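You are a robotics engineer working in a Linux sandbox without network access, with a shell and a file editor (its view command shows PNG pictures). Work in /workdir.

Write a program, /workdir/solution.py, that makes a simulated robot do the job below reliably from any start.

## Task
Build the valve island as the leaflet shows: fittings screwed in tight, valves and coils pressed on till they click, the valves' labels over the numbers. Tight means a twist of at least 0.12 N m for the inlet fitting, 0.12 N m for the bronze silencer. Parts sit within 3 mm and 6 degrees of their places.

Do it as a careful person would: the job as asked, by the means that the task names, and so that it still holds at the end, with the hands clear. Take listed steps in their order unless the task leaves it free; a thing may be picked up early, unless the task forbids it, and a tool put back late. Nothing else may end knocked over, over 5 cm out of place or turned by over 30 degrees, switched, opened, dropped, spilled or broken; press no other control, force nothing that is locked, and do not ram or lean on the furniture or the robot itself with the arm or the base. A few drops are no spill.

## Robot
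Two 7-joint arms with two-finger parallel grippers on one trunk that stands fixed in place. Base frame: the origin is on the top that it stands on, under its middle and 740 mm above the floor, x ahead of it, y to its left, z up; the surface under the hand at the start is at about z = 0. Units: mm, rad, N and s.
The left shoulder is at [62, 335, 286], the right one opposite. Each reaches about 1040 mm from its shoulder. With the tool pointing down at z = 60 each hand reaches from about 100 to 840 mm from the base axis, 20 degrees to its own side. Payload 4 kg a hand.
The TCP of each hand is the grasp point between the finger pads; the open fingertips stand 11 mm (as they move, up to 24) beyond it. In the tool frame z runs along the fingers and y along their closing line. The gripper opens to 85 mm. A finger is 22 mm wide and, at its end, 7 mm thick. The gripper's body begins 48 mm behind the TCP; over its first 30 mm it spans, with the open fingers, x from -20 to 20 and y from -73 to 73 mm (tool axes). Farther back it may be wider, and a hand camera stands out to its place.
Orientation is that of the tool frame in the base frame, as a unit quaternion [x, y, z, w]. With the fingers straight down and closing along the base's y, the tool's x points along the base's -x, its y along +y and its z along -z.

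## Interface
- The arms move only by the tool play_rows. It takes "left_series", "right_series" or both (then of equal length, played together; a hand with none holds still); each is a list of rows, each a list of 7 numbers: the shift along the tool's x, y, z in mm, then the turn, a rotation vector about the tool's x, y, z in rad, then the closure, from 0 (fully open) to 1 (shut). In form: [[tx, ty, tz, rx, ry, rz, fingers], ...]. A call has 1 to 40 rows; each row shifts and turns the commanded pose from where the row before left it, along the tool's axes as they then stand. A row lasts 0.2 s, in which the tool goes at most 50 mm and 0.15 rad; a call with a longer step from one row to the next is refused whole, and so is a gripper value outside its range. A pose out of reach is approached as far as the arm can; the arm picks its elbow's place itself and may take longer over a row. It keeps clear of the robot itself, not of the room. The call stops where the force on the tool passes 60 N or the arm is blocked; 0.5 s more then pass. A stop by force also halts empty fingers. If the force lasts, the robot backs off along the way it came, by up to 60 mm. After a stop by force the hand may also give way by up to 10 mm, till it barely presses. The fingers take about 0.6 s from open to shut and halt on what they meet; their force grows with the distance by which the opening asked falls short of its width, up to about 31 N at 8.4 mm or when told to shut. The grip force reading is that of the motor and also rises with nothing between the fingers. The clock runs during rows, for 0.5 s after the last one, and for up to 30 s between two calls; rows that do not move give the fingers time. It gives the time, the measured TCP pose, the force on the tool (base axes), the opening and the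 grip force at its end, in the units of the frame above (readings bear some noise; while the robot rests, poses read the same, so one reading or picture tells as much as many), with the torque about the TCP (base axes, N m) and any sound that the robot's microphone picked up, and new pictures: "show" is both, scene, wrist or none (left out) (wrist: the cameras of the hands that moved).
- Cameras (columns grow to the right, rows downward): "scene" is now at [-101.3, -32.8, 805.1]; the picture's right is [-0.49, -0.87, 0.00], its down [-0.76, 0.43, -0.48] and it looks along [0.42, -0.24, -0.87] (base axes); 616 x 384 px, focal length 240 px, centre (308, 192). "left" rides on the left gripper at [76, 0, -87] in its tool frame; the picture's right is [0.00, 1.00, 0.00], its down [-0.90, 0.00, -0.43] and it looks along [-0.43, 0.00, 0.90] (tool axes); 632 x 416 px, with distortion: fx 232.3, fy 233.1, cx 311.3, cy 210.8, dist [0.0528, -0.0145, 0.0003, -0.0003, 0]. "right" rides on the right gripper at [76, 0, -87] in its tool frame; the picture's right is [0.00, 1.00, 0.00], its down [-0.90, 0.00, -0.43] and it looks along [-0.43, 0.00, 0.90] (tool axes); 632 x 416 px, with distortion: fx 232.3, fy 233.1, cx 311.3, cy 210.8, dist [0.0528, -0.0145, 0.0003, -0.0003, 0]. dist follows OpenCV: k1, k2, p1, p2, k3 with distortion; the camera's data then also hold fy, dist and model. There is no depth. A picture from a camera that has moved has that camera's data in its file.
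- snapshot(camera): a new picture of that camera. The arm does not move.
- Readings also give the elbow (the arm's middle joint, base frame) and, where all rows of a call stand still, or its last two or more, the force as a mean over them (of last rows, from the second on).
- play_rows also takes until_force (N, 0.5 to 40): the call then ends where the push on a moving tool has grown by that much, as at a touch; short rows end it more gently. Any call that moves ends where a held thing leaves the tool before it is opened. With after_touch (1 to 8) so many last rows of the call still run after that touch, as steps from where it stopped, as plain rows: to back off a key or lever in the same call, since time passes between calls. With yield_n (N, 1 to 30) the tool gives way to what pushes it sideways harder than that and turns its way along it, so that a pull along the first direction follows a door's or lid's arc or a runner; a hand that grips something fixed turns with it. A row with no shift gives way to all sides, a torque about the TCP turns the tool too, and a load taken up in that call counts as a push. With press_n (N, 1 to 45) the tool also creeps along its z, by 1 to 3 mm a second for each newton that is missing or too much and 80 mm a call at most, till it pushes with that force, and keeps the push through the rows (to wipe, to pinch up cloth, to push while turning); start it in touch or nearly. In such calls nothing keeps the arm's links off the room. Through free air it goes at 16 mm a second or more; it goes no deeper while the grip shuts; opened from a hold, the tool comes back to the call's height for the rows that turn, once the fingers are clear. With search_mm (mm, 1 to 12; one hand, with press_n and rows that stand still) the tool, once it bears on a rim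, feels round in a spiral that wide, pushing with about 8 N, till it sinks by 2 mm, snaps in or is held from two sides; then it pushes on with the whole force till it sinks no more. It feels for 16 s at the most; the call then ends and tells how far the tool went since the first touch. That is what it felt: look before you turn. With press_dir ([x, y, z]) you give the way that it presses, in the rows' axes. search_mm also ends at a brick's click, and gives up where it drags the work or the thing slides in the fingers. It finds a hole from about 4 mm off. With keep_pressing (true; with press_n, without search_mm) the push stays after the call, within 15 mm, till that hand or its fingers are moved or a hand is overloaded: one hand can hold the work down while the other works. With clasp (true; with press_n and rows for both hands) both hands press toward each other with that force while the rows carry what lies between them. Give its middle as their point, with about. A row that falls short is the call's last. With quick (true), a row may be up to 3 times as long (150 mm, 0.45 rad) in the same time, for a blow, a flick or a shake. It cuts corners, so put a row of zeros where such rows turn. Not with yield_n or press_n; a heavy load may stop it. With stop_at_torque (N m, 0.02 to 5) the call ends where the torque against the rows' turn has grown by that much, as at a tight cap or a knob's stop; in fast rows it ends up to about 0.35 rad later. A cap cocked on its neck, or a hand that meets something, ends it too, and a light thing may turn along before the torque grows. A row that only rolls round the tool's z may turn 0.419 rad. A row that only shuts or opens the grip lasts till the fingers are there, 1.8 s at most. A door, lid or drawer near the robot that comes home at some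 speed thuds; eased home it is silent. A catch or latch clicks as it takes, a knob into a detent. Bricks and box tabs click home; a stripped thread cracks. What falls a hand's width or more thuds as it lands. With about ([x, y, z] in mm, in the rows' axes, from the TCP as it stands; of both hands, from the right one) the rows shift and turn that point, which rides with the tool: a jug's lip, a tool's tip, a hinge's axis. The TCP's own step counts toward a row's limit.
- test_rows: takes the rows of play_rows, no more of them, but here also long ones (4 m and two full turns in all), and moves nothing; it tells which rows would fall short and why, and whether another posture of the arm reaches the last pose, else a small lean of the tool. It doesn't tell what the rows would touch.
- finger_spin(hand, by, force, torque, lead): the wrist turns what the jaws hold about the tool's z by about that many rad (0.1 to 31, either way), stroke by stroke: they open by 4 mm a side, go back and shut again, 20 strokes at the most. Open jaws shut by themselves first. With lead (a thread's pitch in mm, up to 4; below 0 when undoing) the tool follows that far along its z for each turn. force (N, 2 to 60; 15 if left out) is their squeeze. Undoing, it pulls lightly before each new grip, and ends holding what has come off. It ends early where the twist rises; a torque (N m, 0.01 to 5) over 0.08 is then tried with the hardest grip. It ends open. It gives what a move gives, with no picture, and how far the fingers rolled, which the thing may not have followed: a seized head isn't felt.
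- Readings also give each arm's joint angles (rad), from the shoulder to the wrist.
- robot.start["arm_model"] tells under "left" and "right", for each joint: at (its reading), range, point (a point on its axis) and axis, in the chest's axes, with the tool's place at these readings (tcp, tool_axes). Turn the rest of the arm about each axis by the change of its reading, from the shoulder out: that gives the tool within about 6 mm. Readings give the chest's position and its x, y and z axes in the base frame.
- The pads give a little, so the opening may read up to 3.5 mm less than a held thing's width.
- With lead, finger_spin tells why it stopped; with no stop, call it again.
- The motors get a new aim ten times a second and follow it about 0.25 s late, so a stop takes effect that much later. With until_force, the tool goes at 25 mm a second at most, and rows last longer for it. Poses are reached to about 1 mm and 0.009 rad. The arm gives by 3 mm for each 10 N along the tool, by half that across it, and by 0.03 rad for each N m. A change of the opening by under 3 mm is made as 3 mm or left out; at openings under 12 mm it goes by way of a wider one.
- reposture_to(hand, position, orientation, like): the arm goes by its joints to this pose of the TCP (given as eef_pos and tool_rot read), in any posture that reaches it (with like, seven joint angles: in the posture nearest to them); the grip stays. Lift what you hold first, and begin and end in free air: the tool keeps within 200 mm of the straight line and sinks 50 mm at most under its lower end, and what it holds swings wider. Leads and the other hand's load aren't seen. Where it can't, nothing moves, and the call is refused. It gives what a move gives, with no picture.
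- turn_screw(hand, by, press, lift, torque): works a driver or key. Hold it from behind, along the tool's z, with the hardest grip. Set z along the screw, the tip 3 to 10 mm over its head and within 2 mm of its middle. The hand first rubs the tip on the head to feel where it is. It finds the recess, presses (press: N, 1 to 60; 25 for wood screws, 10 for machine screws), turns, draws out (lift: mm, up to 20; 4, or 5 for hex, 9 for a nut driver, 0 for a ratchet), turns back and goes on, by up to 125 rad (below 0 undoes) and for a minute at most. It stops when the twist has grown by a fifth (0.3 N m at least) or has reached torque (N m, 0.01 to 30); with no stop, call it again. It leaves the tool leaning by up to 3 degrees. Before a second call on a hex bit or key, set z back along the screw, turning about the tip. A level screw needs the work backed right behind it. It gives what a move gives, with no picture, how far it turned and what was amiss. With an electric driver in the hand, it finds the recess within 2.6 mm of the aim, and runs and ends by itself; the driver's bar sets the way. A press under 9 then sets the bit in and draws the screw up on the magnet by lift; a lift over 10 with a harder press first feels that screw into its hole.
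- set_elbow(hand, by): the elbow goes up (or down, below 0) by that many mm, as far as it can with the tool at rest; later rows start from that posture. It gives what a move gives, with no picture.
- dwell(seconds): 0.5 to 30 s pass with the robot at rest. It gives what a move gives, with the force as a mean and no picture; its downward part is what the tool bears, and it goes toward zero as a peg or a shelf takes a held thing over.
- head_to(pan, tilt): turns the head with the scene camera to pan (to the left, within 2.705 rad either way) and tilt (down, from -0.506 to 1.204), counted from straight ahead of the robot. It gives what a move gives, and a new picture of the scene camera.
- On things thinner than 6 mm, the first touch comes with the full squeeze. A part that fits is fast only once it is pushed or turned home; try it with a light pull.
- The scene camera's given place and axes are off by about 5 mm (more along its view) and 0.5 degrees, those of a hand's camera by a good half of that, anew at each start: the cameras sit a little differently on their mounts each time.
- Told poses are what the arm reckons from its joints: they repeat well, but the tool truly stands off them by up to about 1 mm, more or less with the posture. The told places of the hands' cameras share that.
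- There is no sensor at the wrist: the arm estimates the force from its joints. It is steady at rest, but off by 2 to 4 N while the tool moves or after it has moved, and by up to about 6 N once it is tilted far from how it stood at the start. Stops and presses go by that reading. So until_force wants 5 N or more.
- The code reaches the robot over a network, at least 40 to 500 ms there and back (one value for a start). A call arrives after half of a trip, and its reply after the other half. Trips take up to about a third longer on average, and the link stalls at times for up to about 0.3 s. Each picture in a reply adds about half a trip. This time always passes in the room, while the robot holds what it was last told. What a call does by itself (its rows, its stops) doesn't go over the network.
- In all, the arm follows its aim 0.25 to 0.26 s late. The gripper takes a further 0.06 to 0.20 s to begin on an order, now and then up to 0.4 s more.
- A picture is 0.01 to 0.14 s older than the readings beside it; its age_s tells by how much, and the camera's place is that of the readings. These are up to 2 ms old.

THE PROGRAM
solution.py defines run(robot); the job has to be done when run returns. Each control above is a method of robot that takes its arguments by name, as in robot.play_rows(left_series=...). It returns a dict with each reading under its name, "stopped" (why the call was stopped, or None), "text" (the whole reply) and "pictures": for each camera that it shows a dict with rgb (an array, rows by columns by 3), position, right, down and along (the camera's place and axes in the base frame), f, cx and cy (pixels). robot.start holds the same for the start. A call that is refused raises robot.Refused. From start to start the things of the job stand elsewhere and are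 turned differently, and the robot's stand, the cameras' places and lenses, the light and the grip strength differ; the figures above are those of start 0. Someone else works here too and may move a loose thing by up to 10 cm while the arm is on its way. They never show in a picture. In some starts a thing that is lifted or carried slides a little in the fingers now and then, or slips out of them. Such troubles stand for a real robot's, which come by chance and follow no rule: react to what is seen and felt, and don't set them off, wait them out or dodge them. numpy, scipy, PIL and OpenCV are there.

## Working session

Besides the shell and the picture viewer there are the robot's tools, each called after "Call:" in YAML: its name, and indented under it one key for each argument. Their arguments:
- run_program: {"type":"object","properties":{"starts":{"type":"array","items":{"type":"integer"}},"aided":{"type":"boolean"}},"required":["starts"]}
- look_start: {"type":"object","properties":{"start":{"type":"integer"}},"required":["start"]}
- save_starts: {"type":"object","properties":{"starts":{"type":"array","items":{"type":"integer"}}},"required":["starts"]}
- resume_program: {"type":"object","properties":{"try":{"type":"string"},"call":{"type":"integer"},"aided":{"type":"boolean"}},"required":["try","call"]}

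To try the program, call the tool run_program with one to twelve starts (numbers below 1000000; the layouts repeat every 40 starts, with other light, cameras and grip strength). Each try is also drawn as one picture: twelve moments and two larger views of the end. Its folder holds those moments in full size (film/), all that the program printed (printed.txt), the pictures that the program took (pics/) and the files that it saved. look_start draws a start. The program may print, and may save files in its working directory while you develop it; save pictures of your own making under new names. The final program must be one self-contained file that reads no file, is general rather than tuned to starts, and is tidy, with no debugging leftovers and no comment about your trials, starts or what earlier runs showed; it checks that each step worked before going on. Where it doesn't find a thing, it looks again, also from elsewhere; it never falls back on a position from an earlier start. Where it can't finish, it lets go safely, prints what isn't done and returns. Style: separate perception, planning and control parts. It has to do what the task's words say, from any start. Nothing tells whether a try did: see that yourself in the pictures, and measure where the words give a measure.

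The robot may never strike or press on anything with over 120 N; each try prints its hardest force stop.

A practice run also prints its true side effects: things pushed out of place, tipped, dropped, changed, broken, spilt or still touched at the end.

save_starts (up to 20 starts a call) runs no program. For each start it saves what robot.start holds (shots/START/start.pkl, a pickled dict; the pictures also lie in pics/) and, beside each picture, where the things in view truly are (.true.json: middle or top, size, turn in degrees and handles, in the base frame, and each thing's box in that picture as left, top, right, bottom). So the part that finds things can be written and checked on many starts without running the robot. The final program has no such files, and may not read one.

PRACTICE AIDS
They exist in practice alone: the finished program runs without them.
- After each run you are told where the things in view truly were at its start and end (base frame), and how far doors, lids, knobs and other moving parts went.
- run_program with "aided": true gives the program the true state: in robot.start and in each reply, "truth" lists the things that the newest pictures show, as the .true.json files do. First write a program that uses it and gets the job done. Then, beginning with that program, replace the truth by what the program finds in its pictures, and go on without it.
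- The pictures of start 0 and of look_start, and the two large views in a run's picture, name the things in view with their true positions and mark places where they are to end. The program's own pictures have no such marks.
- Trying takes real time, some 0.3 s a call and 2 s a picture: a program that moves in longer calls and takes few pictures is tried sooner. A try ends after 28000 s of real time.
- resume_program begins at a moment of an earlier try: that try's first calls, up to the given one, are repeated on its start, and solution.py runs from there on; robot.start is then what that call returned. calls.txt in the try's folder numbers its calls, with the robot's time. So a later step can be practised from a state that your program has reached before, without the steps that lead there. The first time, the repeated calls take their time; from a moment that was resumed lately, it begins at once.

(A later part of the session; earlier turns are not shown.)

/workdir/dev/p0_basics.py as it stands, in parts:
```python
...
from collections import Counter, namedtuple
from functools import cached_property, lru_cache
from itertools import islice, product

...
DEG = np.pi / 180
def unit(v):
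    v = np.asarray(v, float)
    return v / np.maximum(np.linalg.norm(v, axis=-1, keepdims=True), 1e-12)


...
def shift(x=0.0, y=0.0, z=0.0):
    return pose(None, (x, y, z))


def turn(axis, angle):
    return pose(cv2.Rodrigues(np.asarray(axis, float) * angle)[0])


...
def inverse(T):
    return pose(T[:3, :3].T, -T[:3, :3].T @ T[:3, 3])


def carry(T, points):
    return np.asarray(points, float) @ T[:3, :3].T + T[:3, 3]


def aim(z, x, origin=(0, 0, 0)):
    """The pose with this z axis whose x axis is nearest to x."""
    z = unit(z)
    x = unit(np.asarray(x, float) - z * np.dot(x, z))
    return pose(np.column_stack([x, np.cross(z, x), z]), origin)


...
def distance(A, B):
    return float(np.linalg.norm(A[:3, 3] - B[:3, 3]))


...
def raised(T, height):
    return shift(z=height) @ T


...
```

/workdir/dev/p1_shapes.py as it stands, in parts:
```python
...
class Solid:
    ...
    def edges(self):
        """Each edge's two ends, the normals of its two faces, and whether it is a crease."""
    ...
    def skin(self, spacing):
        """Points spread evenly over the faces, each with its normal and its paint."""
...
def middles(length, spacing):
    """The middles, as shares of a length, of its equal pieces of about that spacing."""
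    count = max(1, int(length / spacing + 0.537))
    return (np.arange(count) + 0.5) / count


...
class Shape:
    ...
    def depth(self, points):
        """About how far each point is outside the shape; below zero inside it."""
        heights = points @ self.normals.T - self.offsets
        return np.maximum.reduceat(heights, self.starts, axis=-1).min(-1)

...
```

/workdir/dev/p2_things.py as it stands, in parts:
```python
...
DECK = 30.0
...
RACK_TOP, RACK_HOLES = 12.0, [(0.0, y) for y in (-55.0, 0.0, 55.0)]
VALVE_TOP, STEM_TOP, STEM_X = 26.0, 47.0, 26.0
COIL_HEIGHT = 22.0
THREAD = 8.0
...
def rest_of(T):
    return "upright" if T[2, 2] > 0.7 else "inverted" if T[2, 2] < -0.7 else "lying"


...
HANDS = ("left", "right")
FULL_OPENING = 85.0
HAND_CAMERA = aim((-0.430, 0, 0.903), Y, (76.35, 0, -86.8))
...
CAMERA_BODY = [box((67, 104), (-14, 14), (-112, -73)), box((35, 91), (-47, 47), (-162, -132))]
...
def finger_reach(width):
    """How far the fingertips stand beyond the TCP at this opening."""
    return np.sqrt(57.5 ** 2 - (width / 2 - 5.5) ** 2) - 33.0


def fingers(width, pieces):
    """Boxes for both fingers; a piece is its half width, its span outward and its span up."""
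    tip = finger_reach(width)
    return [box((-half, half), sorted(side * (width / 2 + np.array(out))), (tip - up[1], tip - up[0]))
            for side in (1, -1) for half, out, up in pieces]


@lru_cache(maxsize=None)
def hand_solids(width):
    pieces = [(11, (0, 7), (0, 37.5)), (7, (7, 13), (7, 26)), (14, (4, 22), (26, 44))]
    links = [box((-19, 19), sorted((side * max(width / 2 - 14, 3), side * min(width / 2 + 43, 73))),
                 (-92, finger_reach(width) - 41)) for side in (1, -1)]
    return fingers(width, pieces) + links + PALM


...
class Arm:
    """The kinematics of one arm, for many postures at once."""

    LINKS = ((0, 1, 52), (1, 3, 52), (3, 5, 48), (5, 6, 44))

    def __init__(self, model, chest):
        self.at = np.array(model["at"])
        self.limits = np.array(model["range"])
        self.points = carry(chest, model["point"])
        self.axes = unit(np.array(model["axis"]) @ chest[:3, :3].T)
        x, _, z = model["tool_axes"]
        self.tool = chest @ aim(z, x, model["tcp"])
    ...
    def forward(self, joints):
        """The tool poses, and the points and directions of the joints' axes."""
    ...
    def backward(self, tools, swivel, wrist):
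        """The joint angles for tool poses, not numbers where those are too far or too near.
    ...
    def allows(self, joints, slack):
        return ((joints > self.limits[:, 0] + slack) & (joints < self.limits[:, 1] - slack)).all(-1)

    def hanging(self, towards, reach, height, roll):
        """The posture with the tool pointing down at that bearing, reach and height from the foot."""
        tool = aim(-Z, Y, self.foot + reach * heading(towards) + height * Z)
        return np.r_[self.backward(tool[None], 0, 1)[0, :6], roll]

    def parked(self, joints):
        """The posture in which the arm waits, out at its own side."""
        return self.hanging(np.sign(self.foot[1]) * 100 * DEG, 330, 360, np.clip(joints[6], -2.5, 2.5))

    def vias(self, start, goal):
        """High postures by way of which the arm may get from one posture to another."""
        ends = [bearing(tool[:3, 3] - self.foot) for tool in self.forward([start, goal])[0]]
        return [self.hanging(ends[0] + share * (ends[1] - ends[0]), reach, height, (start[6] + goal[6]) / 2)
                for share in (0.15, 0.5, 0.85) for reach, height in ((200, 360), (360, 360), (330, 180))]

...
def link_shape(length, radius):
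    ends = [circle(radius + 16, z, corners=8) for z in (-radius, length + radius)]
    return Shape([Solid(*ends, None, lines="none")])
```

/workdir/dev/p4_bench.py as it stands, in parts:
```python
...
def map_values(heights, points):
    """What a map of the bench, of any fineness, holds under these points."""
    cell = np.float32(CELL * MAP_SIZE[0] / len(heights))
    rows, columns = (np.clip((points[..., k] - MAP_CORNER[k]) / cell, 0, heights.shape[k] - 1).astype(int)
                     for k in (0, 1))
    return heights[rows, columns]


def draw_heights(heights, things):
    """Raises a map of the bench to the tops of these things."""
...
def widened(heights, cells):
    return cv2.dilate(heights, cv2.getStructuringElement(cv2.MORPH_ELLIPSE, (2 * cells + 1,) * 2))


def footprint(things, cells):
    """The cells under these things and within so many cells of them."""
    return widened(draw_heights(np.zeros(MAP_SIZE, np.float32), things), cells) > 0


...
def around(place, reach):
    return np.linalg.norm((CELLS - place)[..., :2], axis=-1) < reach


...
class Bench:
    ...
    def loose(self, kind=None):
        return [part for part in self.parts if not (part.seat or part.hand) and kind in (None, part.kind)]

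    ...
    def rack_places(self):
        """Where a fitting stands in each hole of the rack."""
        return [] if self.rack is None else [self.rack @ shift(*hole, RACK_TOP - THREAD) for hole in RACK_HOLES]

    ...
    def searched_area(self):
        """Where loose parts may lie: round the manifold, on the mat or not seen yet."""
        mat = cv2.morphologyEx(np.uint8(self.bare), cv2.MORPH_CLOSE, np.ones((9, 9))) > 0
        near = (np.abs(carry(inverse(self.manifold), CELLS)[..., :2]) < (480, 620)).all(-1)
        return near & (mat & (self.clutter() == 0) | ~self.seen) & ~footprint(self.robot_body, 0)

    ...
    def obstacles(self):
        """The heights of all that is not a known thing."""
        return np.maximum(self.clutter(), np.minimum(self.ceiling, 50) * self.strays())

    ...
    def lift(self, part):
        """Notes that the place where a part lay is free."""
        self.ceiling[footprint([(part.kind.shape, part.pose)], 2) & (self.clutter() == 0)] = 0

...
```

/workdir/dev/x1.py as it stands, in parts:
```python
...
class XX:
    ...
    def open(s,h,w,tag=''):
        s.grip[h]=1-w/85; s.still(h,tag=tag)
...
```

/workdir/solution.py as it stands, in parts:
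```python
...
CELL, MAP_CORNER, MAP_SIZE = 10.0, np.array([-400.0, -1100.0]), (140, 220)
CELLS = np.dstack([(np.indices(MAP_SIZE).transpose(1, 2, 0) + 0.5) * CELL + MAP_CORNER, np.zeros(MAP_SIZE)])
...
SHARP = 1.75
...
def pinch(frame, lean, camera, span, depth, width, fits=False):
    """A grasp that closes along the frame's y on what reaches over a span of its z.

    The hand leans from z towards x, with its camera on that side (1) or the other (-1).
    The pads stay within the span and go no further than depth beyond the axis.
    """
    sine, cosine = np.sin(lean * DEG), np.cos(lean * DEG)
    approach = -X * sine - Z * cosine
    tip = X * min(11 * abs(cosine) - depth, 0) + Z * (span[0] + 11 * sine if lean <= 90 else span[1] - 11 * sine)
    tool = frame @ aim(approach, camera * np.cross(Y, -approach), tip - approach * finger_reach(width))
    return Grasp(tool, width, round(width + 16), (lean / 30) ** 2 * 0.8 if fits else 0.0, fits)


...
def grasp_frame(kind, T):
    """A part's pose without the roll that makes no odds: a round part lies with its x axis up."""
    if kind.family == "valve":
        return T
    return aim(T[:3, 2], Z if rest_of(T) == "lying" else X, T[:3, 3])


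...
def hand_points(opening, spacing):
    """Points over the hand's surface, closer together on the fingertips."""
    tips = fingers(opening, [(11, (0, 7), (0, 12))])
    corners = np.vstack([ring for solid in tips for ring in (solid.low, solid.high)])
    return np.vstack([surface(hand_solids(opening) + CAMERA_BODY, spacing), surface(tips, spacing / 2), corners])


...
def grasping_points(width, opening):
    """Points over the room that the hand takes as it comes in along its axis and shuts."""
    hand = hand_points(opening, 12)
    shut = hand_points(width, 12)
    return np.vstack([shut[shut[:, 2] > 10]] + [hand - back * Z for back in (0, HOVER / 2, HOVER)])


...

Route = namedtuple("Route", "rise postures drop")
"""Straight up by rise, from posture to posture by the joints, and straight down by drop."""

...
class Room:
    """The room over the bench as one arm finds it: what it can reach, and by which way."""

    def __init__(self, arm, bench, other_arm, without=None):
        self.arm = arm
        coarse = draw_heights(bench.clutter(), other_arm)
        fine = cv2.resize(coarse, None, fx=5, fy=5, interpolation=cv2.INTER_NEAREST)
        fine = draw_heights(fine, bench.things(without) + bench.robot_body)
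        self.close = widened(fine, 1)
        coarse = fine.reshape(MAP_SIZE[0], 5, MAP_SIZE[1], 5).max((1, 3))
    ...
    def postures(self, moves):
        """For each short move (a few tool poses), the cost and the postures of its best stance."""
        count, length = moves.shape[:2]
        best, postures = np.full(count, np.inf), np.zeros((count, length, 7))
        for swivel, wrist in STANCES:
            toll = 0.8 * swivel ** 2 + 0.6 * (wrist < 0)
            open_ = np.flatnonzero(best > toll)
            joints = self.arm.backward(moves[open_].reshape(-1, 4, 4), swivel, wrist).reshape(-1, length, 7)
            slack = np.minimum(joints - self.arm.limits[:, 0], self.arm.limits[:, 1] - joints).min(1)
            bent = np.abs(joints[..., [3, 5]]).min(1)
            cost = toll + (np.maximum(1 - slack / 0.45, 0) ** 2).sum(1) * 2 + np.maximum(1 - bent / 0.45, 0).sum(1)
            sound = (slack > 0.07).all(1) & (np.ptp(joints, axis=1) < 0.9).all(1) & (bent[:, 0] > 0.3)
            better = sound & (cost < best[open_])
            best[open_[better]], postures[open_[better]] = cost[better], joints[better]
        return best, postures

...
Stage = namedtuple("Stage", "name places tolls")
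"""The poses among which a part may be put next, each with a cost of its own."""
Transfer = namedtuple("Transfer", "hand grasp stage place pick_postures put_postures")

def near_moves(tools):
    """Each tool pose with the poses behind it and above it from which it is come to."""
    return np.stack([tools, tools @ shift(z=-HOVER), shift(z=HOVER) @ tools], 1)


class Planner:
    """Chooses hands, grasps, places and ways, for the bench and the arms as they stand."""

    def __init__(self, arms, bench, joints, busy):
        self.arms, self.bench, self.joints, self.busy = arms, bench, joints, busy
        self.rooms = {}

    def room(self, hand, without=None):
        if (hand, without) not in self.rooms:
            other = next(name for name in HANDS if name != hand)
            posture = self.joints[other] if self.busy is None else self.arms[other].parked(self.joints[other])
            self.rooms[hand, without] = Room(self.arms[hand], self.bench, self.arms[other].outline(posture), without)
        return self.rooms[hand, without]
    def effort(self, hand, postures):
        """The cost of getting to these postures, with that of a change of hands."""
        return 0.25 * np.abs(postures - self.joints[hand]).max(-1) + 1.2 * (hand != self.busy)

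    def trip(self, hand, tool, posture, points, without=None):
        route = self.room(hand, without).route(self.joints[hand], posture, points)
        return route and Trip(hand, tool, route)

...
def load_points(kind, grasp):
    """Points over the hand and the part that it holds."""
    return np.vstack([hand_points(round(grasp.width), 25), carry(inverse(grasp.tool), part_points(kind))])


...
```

```bash
cd /workdir && cat > dev/p5_plan.py <<'E'
# ======================================================================================
# Planning
# ======================================================================================

# --- Grasps ---------------------------------------------------------------------------

Grasp = namedtuple("Grasp", "tool width fits")
"""The tool's pose in a part's frame, the part's width there, and whether it can be fitted so."""

HOVER = 65.0
STEEPEST = np.cos(66 * DEG)
APPROACH_GAP, RELEASE_GAP = 16, 6


def pinch(frame, lean, camera, span, depth, width, fits=False):
    """A grasp that closes along the frame's y on what reaches over a span of its z.

    The hand leans from z towards x, with its camera on that side (1) or the other (-1).
    The pads stay within the span and go no further than depth beyond the axis.
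    """
    sine, cosine = np.sin(lean * DEG), np.cos(lean * DEG)
    approach = -X * sine - Z * cosine
    tip = X * min(11 * abs(cosine) - depth, 0) + Z * (span[0] + 11 * sine if lean <= 90 else span[1] - 11 * sine)
    tool = frame @ aim(approach, camera * np.cross(Y, -approach), tip - approach * finger_reach(width))
    return Grasp(tool, width, fits and not lean)


def leans(*angles):
    """Each lean with each side for the camera; straight above, a half turn gives the other side."""
    return [(lean, camera) for lean in angles for camera in (1, -1) if lean or camera > 0]


@lru_cache(maxsize=None)
def grasps_of(kind):
    grasps = []
    if kind.family == "valve":
        for yaw in (0, np.pi):
            grasps += [pinch(turn(Z, yaw), lean, camera, (15 - lean / 3, None), 11, 20, True)
                       for lean, camera in leans(0, 15, 30)]
            grasps += [pinch(shift(x) @ turn(Z, yaw + 90 * DEG), lean, camera, (VALVE_TOP + 1.5, None), 8, 9)
                       for x in kind.stems for lean, camera in leans(0, 25, 35, 45, 55, 65)]
            grasps += [pinch(shift(z=VALVE_TOP / 2) @ turn(X, side * 90 * DEG) @ turn(Z, yaw), lean, camera,
                             (-7, None), 11, 26) for side in (1, -1) for lean, camera in leans(0, 25)]
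        return grasps
    low, high, width = (7, COIL_HEIGHT - 3, 22) if kind.family == "coil" else (THREAD + 3, 30, 23)
    grasps += [pinch(turn(Z, roll * DEG), lean, camera, (low - lean / 15, high), 11, width, True)
               for roll in range(0, 360, 30) for lean, camera in leans(0, 15, 30)]
    grasps += [pinch(np.eye(4), lean, camera, (2 if kind.family == "coil" else THREAD + 1.5, high), 9, width)
               for lean, camera in leans(35, 45, 55, 65, 90, 125, 145)]
    return grasps


def grasp_frame(kind, T):
    """A part's pose without the roll that makes no odds: a round part lies with its x axis up."""
    if kind.family == "valve":
        return T
    return aim(T[:3, 2], Z if rest_of(T) == "lying" else X, T[:3, 3])


# --- Free room ------------------------------------------------------------------------

def surface(solids, spacing):
    points = [point for solid in solids for point, _, _ in solid.skin(spacing)]
    points += [a + share * (b - a) for solid in solids for a, b, *_ in solid.edges()
               for share in (0, *middles(np.linalg.norm(b - a), spacing), 1)]
    return np.unique(np.round(np.array(points) / 2), axis=0).astype(np.float32) * 2


@lru_cache(maxsize=None)
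def hand_points(opening, spacing=25):
    """Points over the hand's surface, closer together on the fingertips."""
    tips = fingers(opening, [(11, (0, 7), (0, 12))])
    corners = np.vstack([ring for solid in tips for ring in (solid.low, solid.high)])
    return np.vstack([surface(hand_solids(opening) + CAMERA_BODY, spacing), surface(tips, spacing / 2), corners])


@lru_cache(maxsize=None)
def grasping_points(width, gap):
    """Points over the room that the hand takes as it comes in along its axis and shuts."""
    hand, shut = hand_points(width + gap, 12), hand_points(width, 12)
    return np.vstack([shut[shut[:, 2] > 10]] + [hand - back * Z for back in (0, HOVER / 2, HOVER)])


@lru_cache(maxsize=None)
def part_points(kind):
    return surface(kind.shape.solids, 12)


def load_points(kind, grasp):
    """Points over the hand and the part that it holds."""
    return np.vstack([hand_points(grasp.width), carry(inverse(grasp.tool), part_points(kind))])


Route = namedtuple("Route", "rise postures drop")
"""Straight up by rise, from posture to posture by the joints, and straight down by drop."""

STANCES = [(swivel, wrist) for wrist in (1, -1) for swivel in (0, 0.35, -0.35, 0.7, -0.7)]
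MARGIN, LOWEST_WAY = 15, 60


def sweep(start, goal):
    """How far the joint that turns most has to turn."""
    return np.abs(goal - start).max(-1)


class Room:
    """The room over the bench as one arm finds it: what it can reach, and by which way."""

    def __init__(self, arm, obstacles, things):
        self.arm, self.floors = arm, {}
        fine = draw_heights(cv2.resize(obstacles, None, fx=5, fy=5, interpolation=cv2.INTER_NEAREST), things)
        self.close = np.uint16(widened(fine, 1))
        self.coarse = cv2.dilate(fine, np.ones((5, 5)))[2::5, 2::5].copy()
        self.for_links = widened(self.coarse, 5) + 55

    def fits(self, tool, points):
        points = carry(tool, points)
        return bool((points[:, 2] > map_values(self.close, points)).all())

    def low_links(self, joints):
        """For each posture, at how many points the links come too near to something."""
        axes = self.arm.forward(joints)[1]
        spans = [(axes[:, 1], axes[:, 3], (0.5, 0.65, 0.8)), (axes[:, 3], axes[:, 5], (0, 0.2, 0.4, 0.6, 0.8)),
                 (axes[:, 5], axes[:, 6], (0, 0.3, 0.6))]
        points = np.array([a + share * (b - a) for a, b, shares in spans for share in shares])
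        return (points[..., 2] < map_values(self.for_links, points)).sum(0)

    def passes(self, start, goal, points, margin=MARGIN):
        """Whether hand, load and links keep clear between two postures, or steadily get clear."""
        if margin not in self.floors:
            self.floors[margin] = np.maximum(widened(self.coarse, margin // 10) + margin, LOWEST_WAY)
        joints = np.linspace(start, goal, 2 + int(np.abs(goal - start) @ (18, 18, 14, 14, 9, 9, 4)))
        tools = np.float32(self.arm.forward(joints)[0])
        points = np.float32(points) @ tools[:, :3, :3].swapaxes(1, 2) + tools[:, None, :3, 3]
        low = (points[..., 2] < map_values(self.floors[margin], points)).sum(1) + self.low_links(joints)
        return not low[-1] and bool((np.diff(low) <= 0).all())

    def postures(self, moves):
        """For each short move (a few tool poses), the cost and the postures of its best stance."""
        count, length = moves.shape[:2]
        best, postures = np.full(count, np.inf), np.zeros((count, length, 7))
        for swivel, wrist in STANCES:
            toll = 0.8 * swivel ** 2 + 0.6 * (wrist < 0)
            open_ = np.flatnonzero(best > toll)
            joints = self.arm.backward(moves[open_].reshape(-1, 4, 4), swivel, wrist).reshape(-1, length, 7)
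            slack = np.minimum(joints - self.arm.limits[:, 0], self.arm.limits[:, 1] - joints).min(1)
            bent = np.abs(joints[..., [3, 5]]).min(1)
            cost = toll + (np.maximum(1 - slack / 0.45, 0) ** 2).sum(1) * 2 + np.maximum(1 - bent / 0.45, 0).sum(1)
            sound = (slack > 0.07).all(1) & (np.ptp(joints, axis=1) < 0.9).all(1) & (bent[:, 0] > 0.3)
            better = sound & (cost < best[open_])
            best[open_[better]], postures[open_[better]] = cost[better], joints[better]
        return best, postures

    def lifts(self, joints):
        """The heights to which the tool can go straight up, each with its cost and its posture."""
        heights = np.array([0, 40, 90, 160, 240, 330])
        tool = self.arm.forward(joints)[0][0]
        ways = self.arm.backward(np.array([raised(tool, height) for height in heights]),
                                 self.arm.swivel(joints), np.sign(joints[5]))
        ways = joints + ways - ways[0]
        sound = (sweep(ways[:-1], ways[1:]) < 0.8) & self.arm.allows(ways[1:], 0.04)
        return [(0, 0.0, joints)] + [(height, 0.3 + 0.004 * height, way)
                                     for height, way, ok in zip(heights[1:], ways[1:], np.cumprod(sound)) if ok]

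    def route(self, start, goal, points, margin=MARGIN):
        """The shortest way from one posture to another, by way of high ones if need be, or None."""
        def clear(posture):
            return self.passes(posture, posture, points, margin)

        def offer(cost, rise, way, posture, drop=None):
            cost += sweep(way[-1], posture)
            guess = cost + (drop is None) * min(toll + sweep(posture, last) for _, toll, last in lasts)
            heappush(queue, (guess, next(order), cost, Route(rise, way + [posture], drop)))

        lasts, vias, queue, order = [lift for lift in self.lifts(goal) if clear(lift[2])], None, [], count()
        if not lasts:
            return None
        for rise, toll, first in self.lifts(start):
            for drop, last_toll, last in lasts:
                offer(toll + last_toll + 3 * (not clear(first)), rise, [first], last, drop)
            heappush(queue, (toll + 1 + sweep(first, goal), next(order), toll + 3 * (not clear(first)),
                             Route(rise, [first], None)))
        while queue:
            _, _, cost, route = heappop(queue)
            rise, way, drop = route
            if len(way) > 1 and (drop is None and id(way[-1]) not in vias or not self.passes(*way[-2:], points, margin)):
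                continue
            if drop is not None:
                return route
            if vias is None:
                vias = {id(via): via for via in self.arm.vias((start[6] + goal[6]) / 2) if clear(via)}
            vias.pop(id(way[-1]), None)
            for via in vias.values():
                offer(cost + 0.5, rise, way, via)
            for drop, toll, last in lasts if len(way) > 1 else []:
                offer(cost + toll, rise, way, last, drop)
        return None


# --- What to do next ------------------------------------------------------------------

Trip = namedtuple("Trip", "hand tool posture points load")
"""Where a hand is to go, with points over all that it moves, and the part that it carries."""
Stage = namedtuple("Stage", "seat places tolls")
"""The poses among which a part may be put next, each with a cost of its own."""
Offer = namedtuple("Offer", "cost hand grasp postures")
Transfer = namedtuple("Transfer", "cost hand grasp seat place pick_postures put_postures")

YAWS = [turn(Z, yaw * DEG) for yaw in range(0, 360, 30)]


def near_moves(tools):
    """Each tool pose with the poses behind it and above it from which it is come to."""
    return np.stack([tools, tools @ shift(z=-HOVER), shift(z=HOVER) @ tools], 1)


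def is_steep(tools):
    return -tools[..., 2, 2] > STEEPEST


def in_rack(place):
    return rest_of(place) == "upright" and 1 < place[2, 3] < RACK_TOP


class Planner:
    """Chooses hands, grasps, places and ways, for the bench and the arms as they stand.

    busy is the hand at work; the other one waits in its parked posture.
    """

    def __init__(self, arms, bench, joints, busy):
        self.arms, self.bench, self.joints, self.busy = arms, bench, joints, busy
        self.obstacles, self.rooms = bench.obstacles(), {}

    def after(self, hand, posture):
        """The planner for when that hand has come to that posture."""
        later = copy(self)
        later.joints, later.busy = {**self.joints, hand: posture}, hand
        return later

    def room(self, hand, without=None):
        if (hand, without) not in self.rooms:
            other = next(name for name in HANDS if name != hand)
            posture = self.joints[other] if self.busy is None else self.arms[other].parked(self.joints[other])
            things = self.bench.things(without) + self.bench.robot_body + self.arms[other].outline(posture)
            self.rooms[hand, without] = Room(self.arms[hand], self.obstacles, things)
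        return self.rooms[hand, without]

    def effort(self, hand, postures):
        """The cost of getting to these postures, with that of a change of hands."""
        return 0.25 * sweep(self.joints[hand], postures) + 1.2 * (hand != self.busy)

    def route(self, trip, margin=MARGIN):
        return self.room(trip.hand, trip.load).route(self.joints[trip.hand], trip.posture, trip.points, margin)

    def parking(self, hand):
        posture = self.arms[hand].parked(self.joints[hand])
        return Trip(hand, self.arms[hand].forward(posture)[0][0], posture, hand_points(FULL_OPENING), None)

    def look(self, target, far, facing=None, shun=()):
        """A trip that brings a camera about that far from the target, or None.

        It looks from the side that the target is facing, if given, and not from the sides to shun.
        """
        ray, tools, tolls = unit(HAND_CAMERA[:3, 2] - 0.17 * HAND_CAMERA[:3, 1]), [], []
        for yaw, lean, further in product(YAWS, (0, -20, 20, -35), (1, 1.2, 1.45)):
            T = yaw @ aim(-Z, X) @ turn(Y, lean * DEG)
            back = -T[:3, :3] @ ray
            if facing is None or back @ facing > 0.5:
                tools.append(shift(*(target + back * far * further - carry(T, HAND_CAMERA[:3, 3]))) @ T)
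                tolls.append(abs(lean) / 40 + 5 * (further - 1) + 3 * sum(back @ side > 0.95 for side in shun))
        points, trials = hand_points(FULL_OPENING), []
        for hand in HANDS:
            costs, postures = self.room(hand).postures(np.array(tools)[:, None])
            costs += tolls + self.effort(hand, postures[:, 0])
            trials += [(costs[k], Trip(hand, tools[k], postures[k, 0], points, None))
                       for k in np.flatnonzero(np.isfinite(costs))]

        def sees(trip):
            room, eye = self.room(trip.hand), carry(trip.tool, HAND_CAMERA[:3, 3])
            line = np.linspace(target + 45 * unit(eye - target), eye, 40)
            return room.fits(np.eye(4), line) and room.passes(trip.posture, trip.posture, points)

        trips = (trip for _, trip in sorted(trials, key=lambda trial: trial[0]))
        return next(filter(self.route, islice(filter(sees, trips), 6)), None)

    def spots(self, part, away):
        """Well seen places on the bare mat with room for a part, and how cramped each is."""
        bench = self.bench
        taken = footprint(bench.things(part) + bench.robot_body, 0) | (self.obstacles > 0)
        free = bench.bare & bench.searched_area() & (bench.sharpness < SHARP) & ~taken & ~around(part.middle, away)
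        room = cv2.distanceTransform(np.uint8(free), cv2.DIST_L2, 5) * CELL
        least, spots = part.kind.shape.radius + 12, []
        worth = np.minimum(room, least + 40) - 0.04 * np.linalg.norm(CELLS - bench.manifold[:3, 3], axis=-1)
        worth[room < least] = -np.inf
        while len(spots) < 20 and np.isfinite(worth.max()):
            cell = np.unravel_index(worth.argmax(), MAP_SIZE)
            spots.append((CELLS[cell], max(1 - (room[cell] - least) / 40, 0)))
            worth[around(CELLS[cell], 90)] = -np.inf
        return spots

    def stages(self, part, seat, away=0):
        """The part's seat, if given, then the places where it may stand, then those where it may lie."""
        kind, bench, stages = part.kind, self.bench, []
        goal = bench.manifold @ seat.place if seat else part.pose
        if seat:
            places = [goal] if kind.family == "valve" else [goal @ yaw for yaw in YAWS]
            stages.append(Stage(seat, np.array(places), np.zeros(len(places))))
        spots = self.spots(part, away)
        for rest in ("upright", "lying"):
            places = [(shift(*spot) @ yaw @ grasp_frame(kind, resting),
                       cramped + 0.002 * np.linalg.norm(spot - goal[:3, 3]))
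                      for resting in kind.rests if rest_of(resting) == rest
                      for (spot, cramped), yaw in product(spots, YAWS)]
            if rest == "upright" and kind.family == "fitting":
                places += [(hole @ yaw, -3.0) for hole, yaw in product(bench.rack_places(), YAWS)]
            if places:
                stages.append(Stage(None, *map(np.array, zip(*places))))
        return stages

    def admits(self, part, hand, grasp, place, postures, gap):
        """Whether hand and arm have room at a place of the part, with the fingers that much wider.

        On the manifold, the fingertips that hold a valve go into the gaps between the stations.
        """
        room, tool = self.room(hand, part), place @ grasp.tool
        between = part.kind.family == "valve" and grasp.fits and abs(place[2, 3] - DECK) < 3
        return (room.fits(raised(tool, 14 * between), grasping_points(grasp.width, gap))
                and not room.low_links(postures).any())

    def is_vacant(self, part, place):
        """Whether no other loose part lies at a place, and the mat is bare if it is on the bench."""
        points = carry(place, part_points(part.kind))
        others = [other for other in self.bench.loose() if other is not part and distance(other.pose, place) < 130]
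        return (all(other.kind.shape.depth(carry(inverse(other.pose), points)).min() > 4 for other in others)
                and (points[:, 2].min() > 2.5 or map_values(self.bench.bare, points).all()))

    def offers(self, part, start, stage):
        """The best grasps by which a part can be taken from a pose and might be put at a stage."""
        frame, offers = grasp_frame(part.kind, start), []
        grasps = [grasp for grasp in grasps_of(part.kind) if is_steep(frame @ grasp.tool)
                  and (grasp.fits or not stage.seat) and is_steep(stage.places @ grasp.tool).any()]
        for hand in HANDS if grasps else ():
            tools = frame @ np.array([grasp.tool for grasp in grasps])
            costs, postures = self.room(hand, part).postures(near_moves(tools))
            costs += self.effort(hand, postures[:, 1]) + 1.5 * (1 + tools[:, 2, 2])
            costs += [1.5 * part.failures[hand, id(grasp)] for grasp in grasps]
            sound = (Offer(costs[k], hand, grasps[k], postures[k]) for k in np.argsort(costs) if np.isfinite(costs[k])
                     and self.admits(part, hand, grasps[k], frame, postures[k], APPROACH_GAP))
            offers += islice(sound, 6)
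        return offers

    def transfers(self, part, offers, stage):
        """The transfers to a stage for which there is reach and room, the cheapest first."""
        trials = []
        for cost, hand, grasp, here in offers:
            tools = stage.places @ grasp.tool
            steep = np.flatnonzero(is_steep(tools) & (grasp.fits or not stage.seat))
            costs, postures = self.room(hand, part).postures(near_moves(tools[steep]))
            costs += cost + stage.tolls[steep] + 0.25 * sweep(here[2], postures[:, 2]) + 1.5 * (1 + tools[steep, 2, 2])
            trials += [Transfer(total, hand, grasp, stage.seat, stage.places[k], here, there)
                       for total, k, there in zip(costs, steep, postures) if np.isfinite(total)]
        for transfer in sorted(trials, key=lambda trial: trial.cost)[:600]:
            if self.has_room(part, transfer):
                yield transfer

    def has_room(self, part, transfer):
        _, hand, grasp, _, place, _, postures = transfer
        return self.admits(part, hand, grasp, place, postures, RELEASE_GAP) and self.is_vacant(part, place)

    def cheapest(self, part, offers, stages):
        """The cheapest transfer to the last stage, counting the way on through the others, or None."""
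        found, tried = [], set()
        for transfer in self.transfers(part, offers, stages[-1]):
            cost, hand, grasp, _, place, here, there = transfer
            mark = (grasp_frame(part.kind, place).round(1).tobytes(), len(stages) == 1 and hand)
            if mark in tried and len(stages) > 1:
                continue
            tried.add(mark)
            if len(stages) > 1:
                later = self.after(hand, there[1])
                onward = later.cheapest(part, later.offers(part, place, stages[-2]), stages[:-1])
                cost += onward.cost if onward else np.inf
            if np.isfinite(cost) and self.room(hand, part).route(here[2], there[2], load_points(part.kind, grasp)):
                found.append(transfer._replace(cost=cost))
            if len(found) > 3 * (len(stages) == 2) or len(tried) > 24:
                break
        return min(found, key=lambda transfer: transfer.cost, default=None)

    def transfer(self, part, stages):
        """The transfer that brings a part to the earliest stage that it can, or None."""
        options = (self.cheapest(part, self.offers(part, part.pose, stages[k]), stages[:k + 1])
                   for k in range(len(stages)))
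        return next(filter(None, options), None)

    def delivery(self, part, stages):
        """Where a part in the hand goes: as far as can be, else anywhere; None if nowhere."""
        offers = [Offer(0.0, part.hand, part.grasp, np.tile(self.joints[part.hand], (3, 1)))]
        choices = [stages[:k + 1] for k in range(len(stages))] + [[stage] for stage in stages[1:]]
        return next(filter(None, (self.cheapest(part, offers, chosen) for chosen in choices)), None)

    def clearing(self, part):
        """A loose neighbour of a hemmed-in part, with stages further off and a transfer there."""
        neighbours = sorted((other for other in self.bench.loose() if other is not part),
                            key=lambda other: np.linalg.norm(other.middle - part.middle))
        for other in neighbours:
            if np.linalg.norm(other.middle - part.middle) < 130:
                for stage in self.stages(other, None, away=150):
                    transfer = self.transfer(other, [stage])
                    if transfer:
                        return other, [stage], transfer
        return None


E
python3 - <<'E'
import re
p='/workdir/dev/p0_basics.py'; s=open(p).read()
s=s.replace("from functools import cached_property, lru_cache\nfrom itertools import islice, product","from copy import copy\nfrom functools import cached_property, lru_cache\nfrom heapq import heappop, heappush\nfrom itertools import count, islice, product")
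open(p,'w').write(s)
p='/workdir/dev/p2_things.py'; s=open(p).read()
a=s.index('    def vias(self'); b=s.index('@lru_cache(maxsize=None)\ndef link_shape')
s=s[:a]+'''    def vias(self, roll):
        """High postures by way of which the arm may get from one posture to another."""
        return [self.hanging(towards * DEG, reach, height, roll) for towards in range(-140, 141, 35)
                for reach, height in ((200, 360), (360, 360), (330, 180), (520, 360))]

    def outline(self, joints):
        """The links, and last the hand, as shapes with their poses."""
        (tool,), (points,), _ = self.forward(joints)
        points = np.vstack([self.foot, points[1:], tool[:3, 3] - 60 * tool[:3, 2]])
        return [(link_shape(round(np.linalg.norm(points[b] - points[a]), -1), radius),
                 aim(points[b] - points[a], (0.6, 0.7, 0.01), points[a])) for a, b, radius in self.LINKS]


'''+s[b:]
s=s.replace("LINKS = ((0, 1, 52), (1, 3, 52), (3, 5, 48), (5, 6, 44))","LINKS = ((0, 1, 52), (1, 3, 52), (3, 5, 48), (5, 6, 44), (6, 7, 95))")
s=s.replace("FULL_OPENING = 85.0","FULL_OPENING = 85")
open(p,'w').write(s)
E
grep -n "count\b" dev/p[0-4]*.py dev/p5*.py | head -30
```

```text
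dev/p0_basics.py:10:from itertools import count, islice, product
dev/p1_shapes.py:47:    count = max(1, int(length / spacing + 0.537))
dev/p1_shapes.py:48:    return (np.arange(count) + 0.5) / count
dev/p1_shapes.py:136:        areas = np.bincount(self.piece[index], square[index])
dev/p2_things.py:42:def valve_kind(colour, count):
dev/p2_things.py:43:    paint, stems = "pale" if colour == "white" else colour, (STEM_X, -STEM_X)[:count]
dev/p2_things.py:46:    lying = [shift(z=10) @ turn(X, side * 90 * DEG) @ shift(z=-17) for side in (1, -1)[:3 - count]]
dev/p2_things.py:68:VALVES = [valve_kind(colour, count) for colour, count in VALVE_ROW]
dev/p5_plan.py:140:        count, length = moves.shape[:2]
dev/p5_plan.py:141:        best, postures = np.full(count, np.inf), np.zeros((count, length, 7))
dev/p5_plan.py:175:        lasts, vias, queue, order = [lift for lift in self.lifts(goal) if clear(lift[2])], None, [], count()
```

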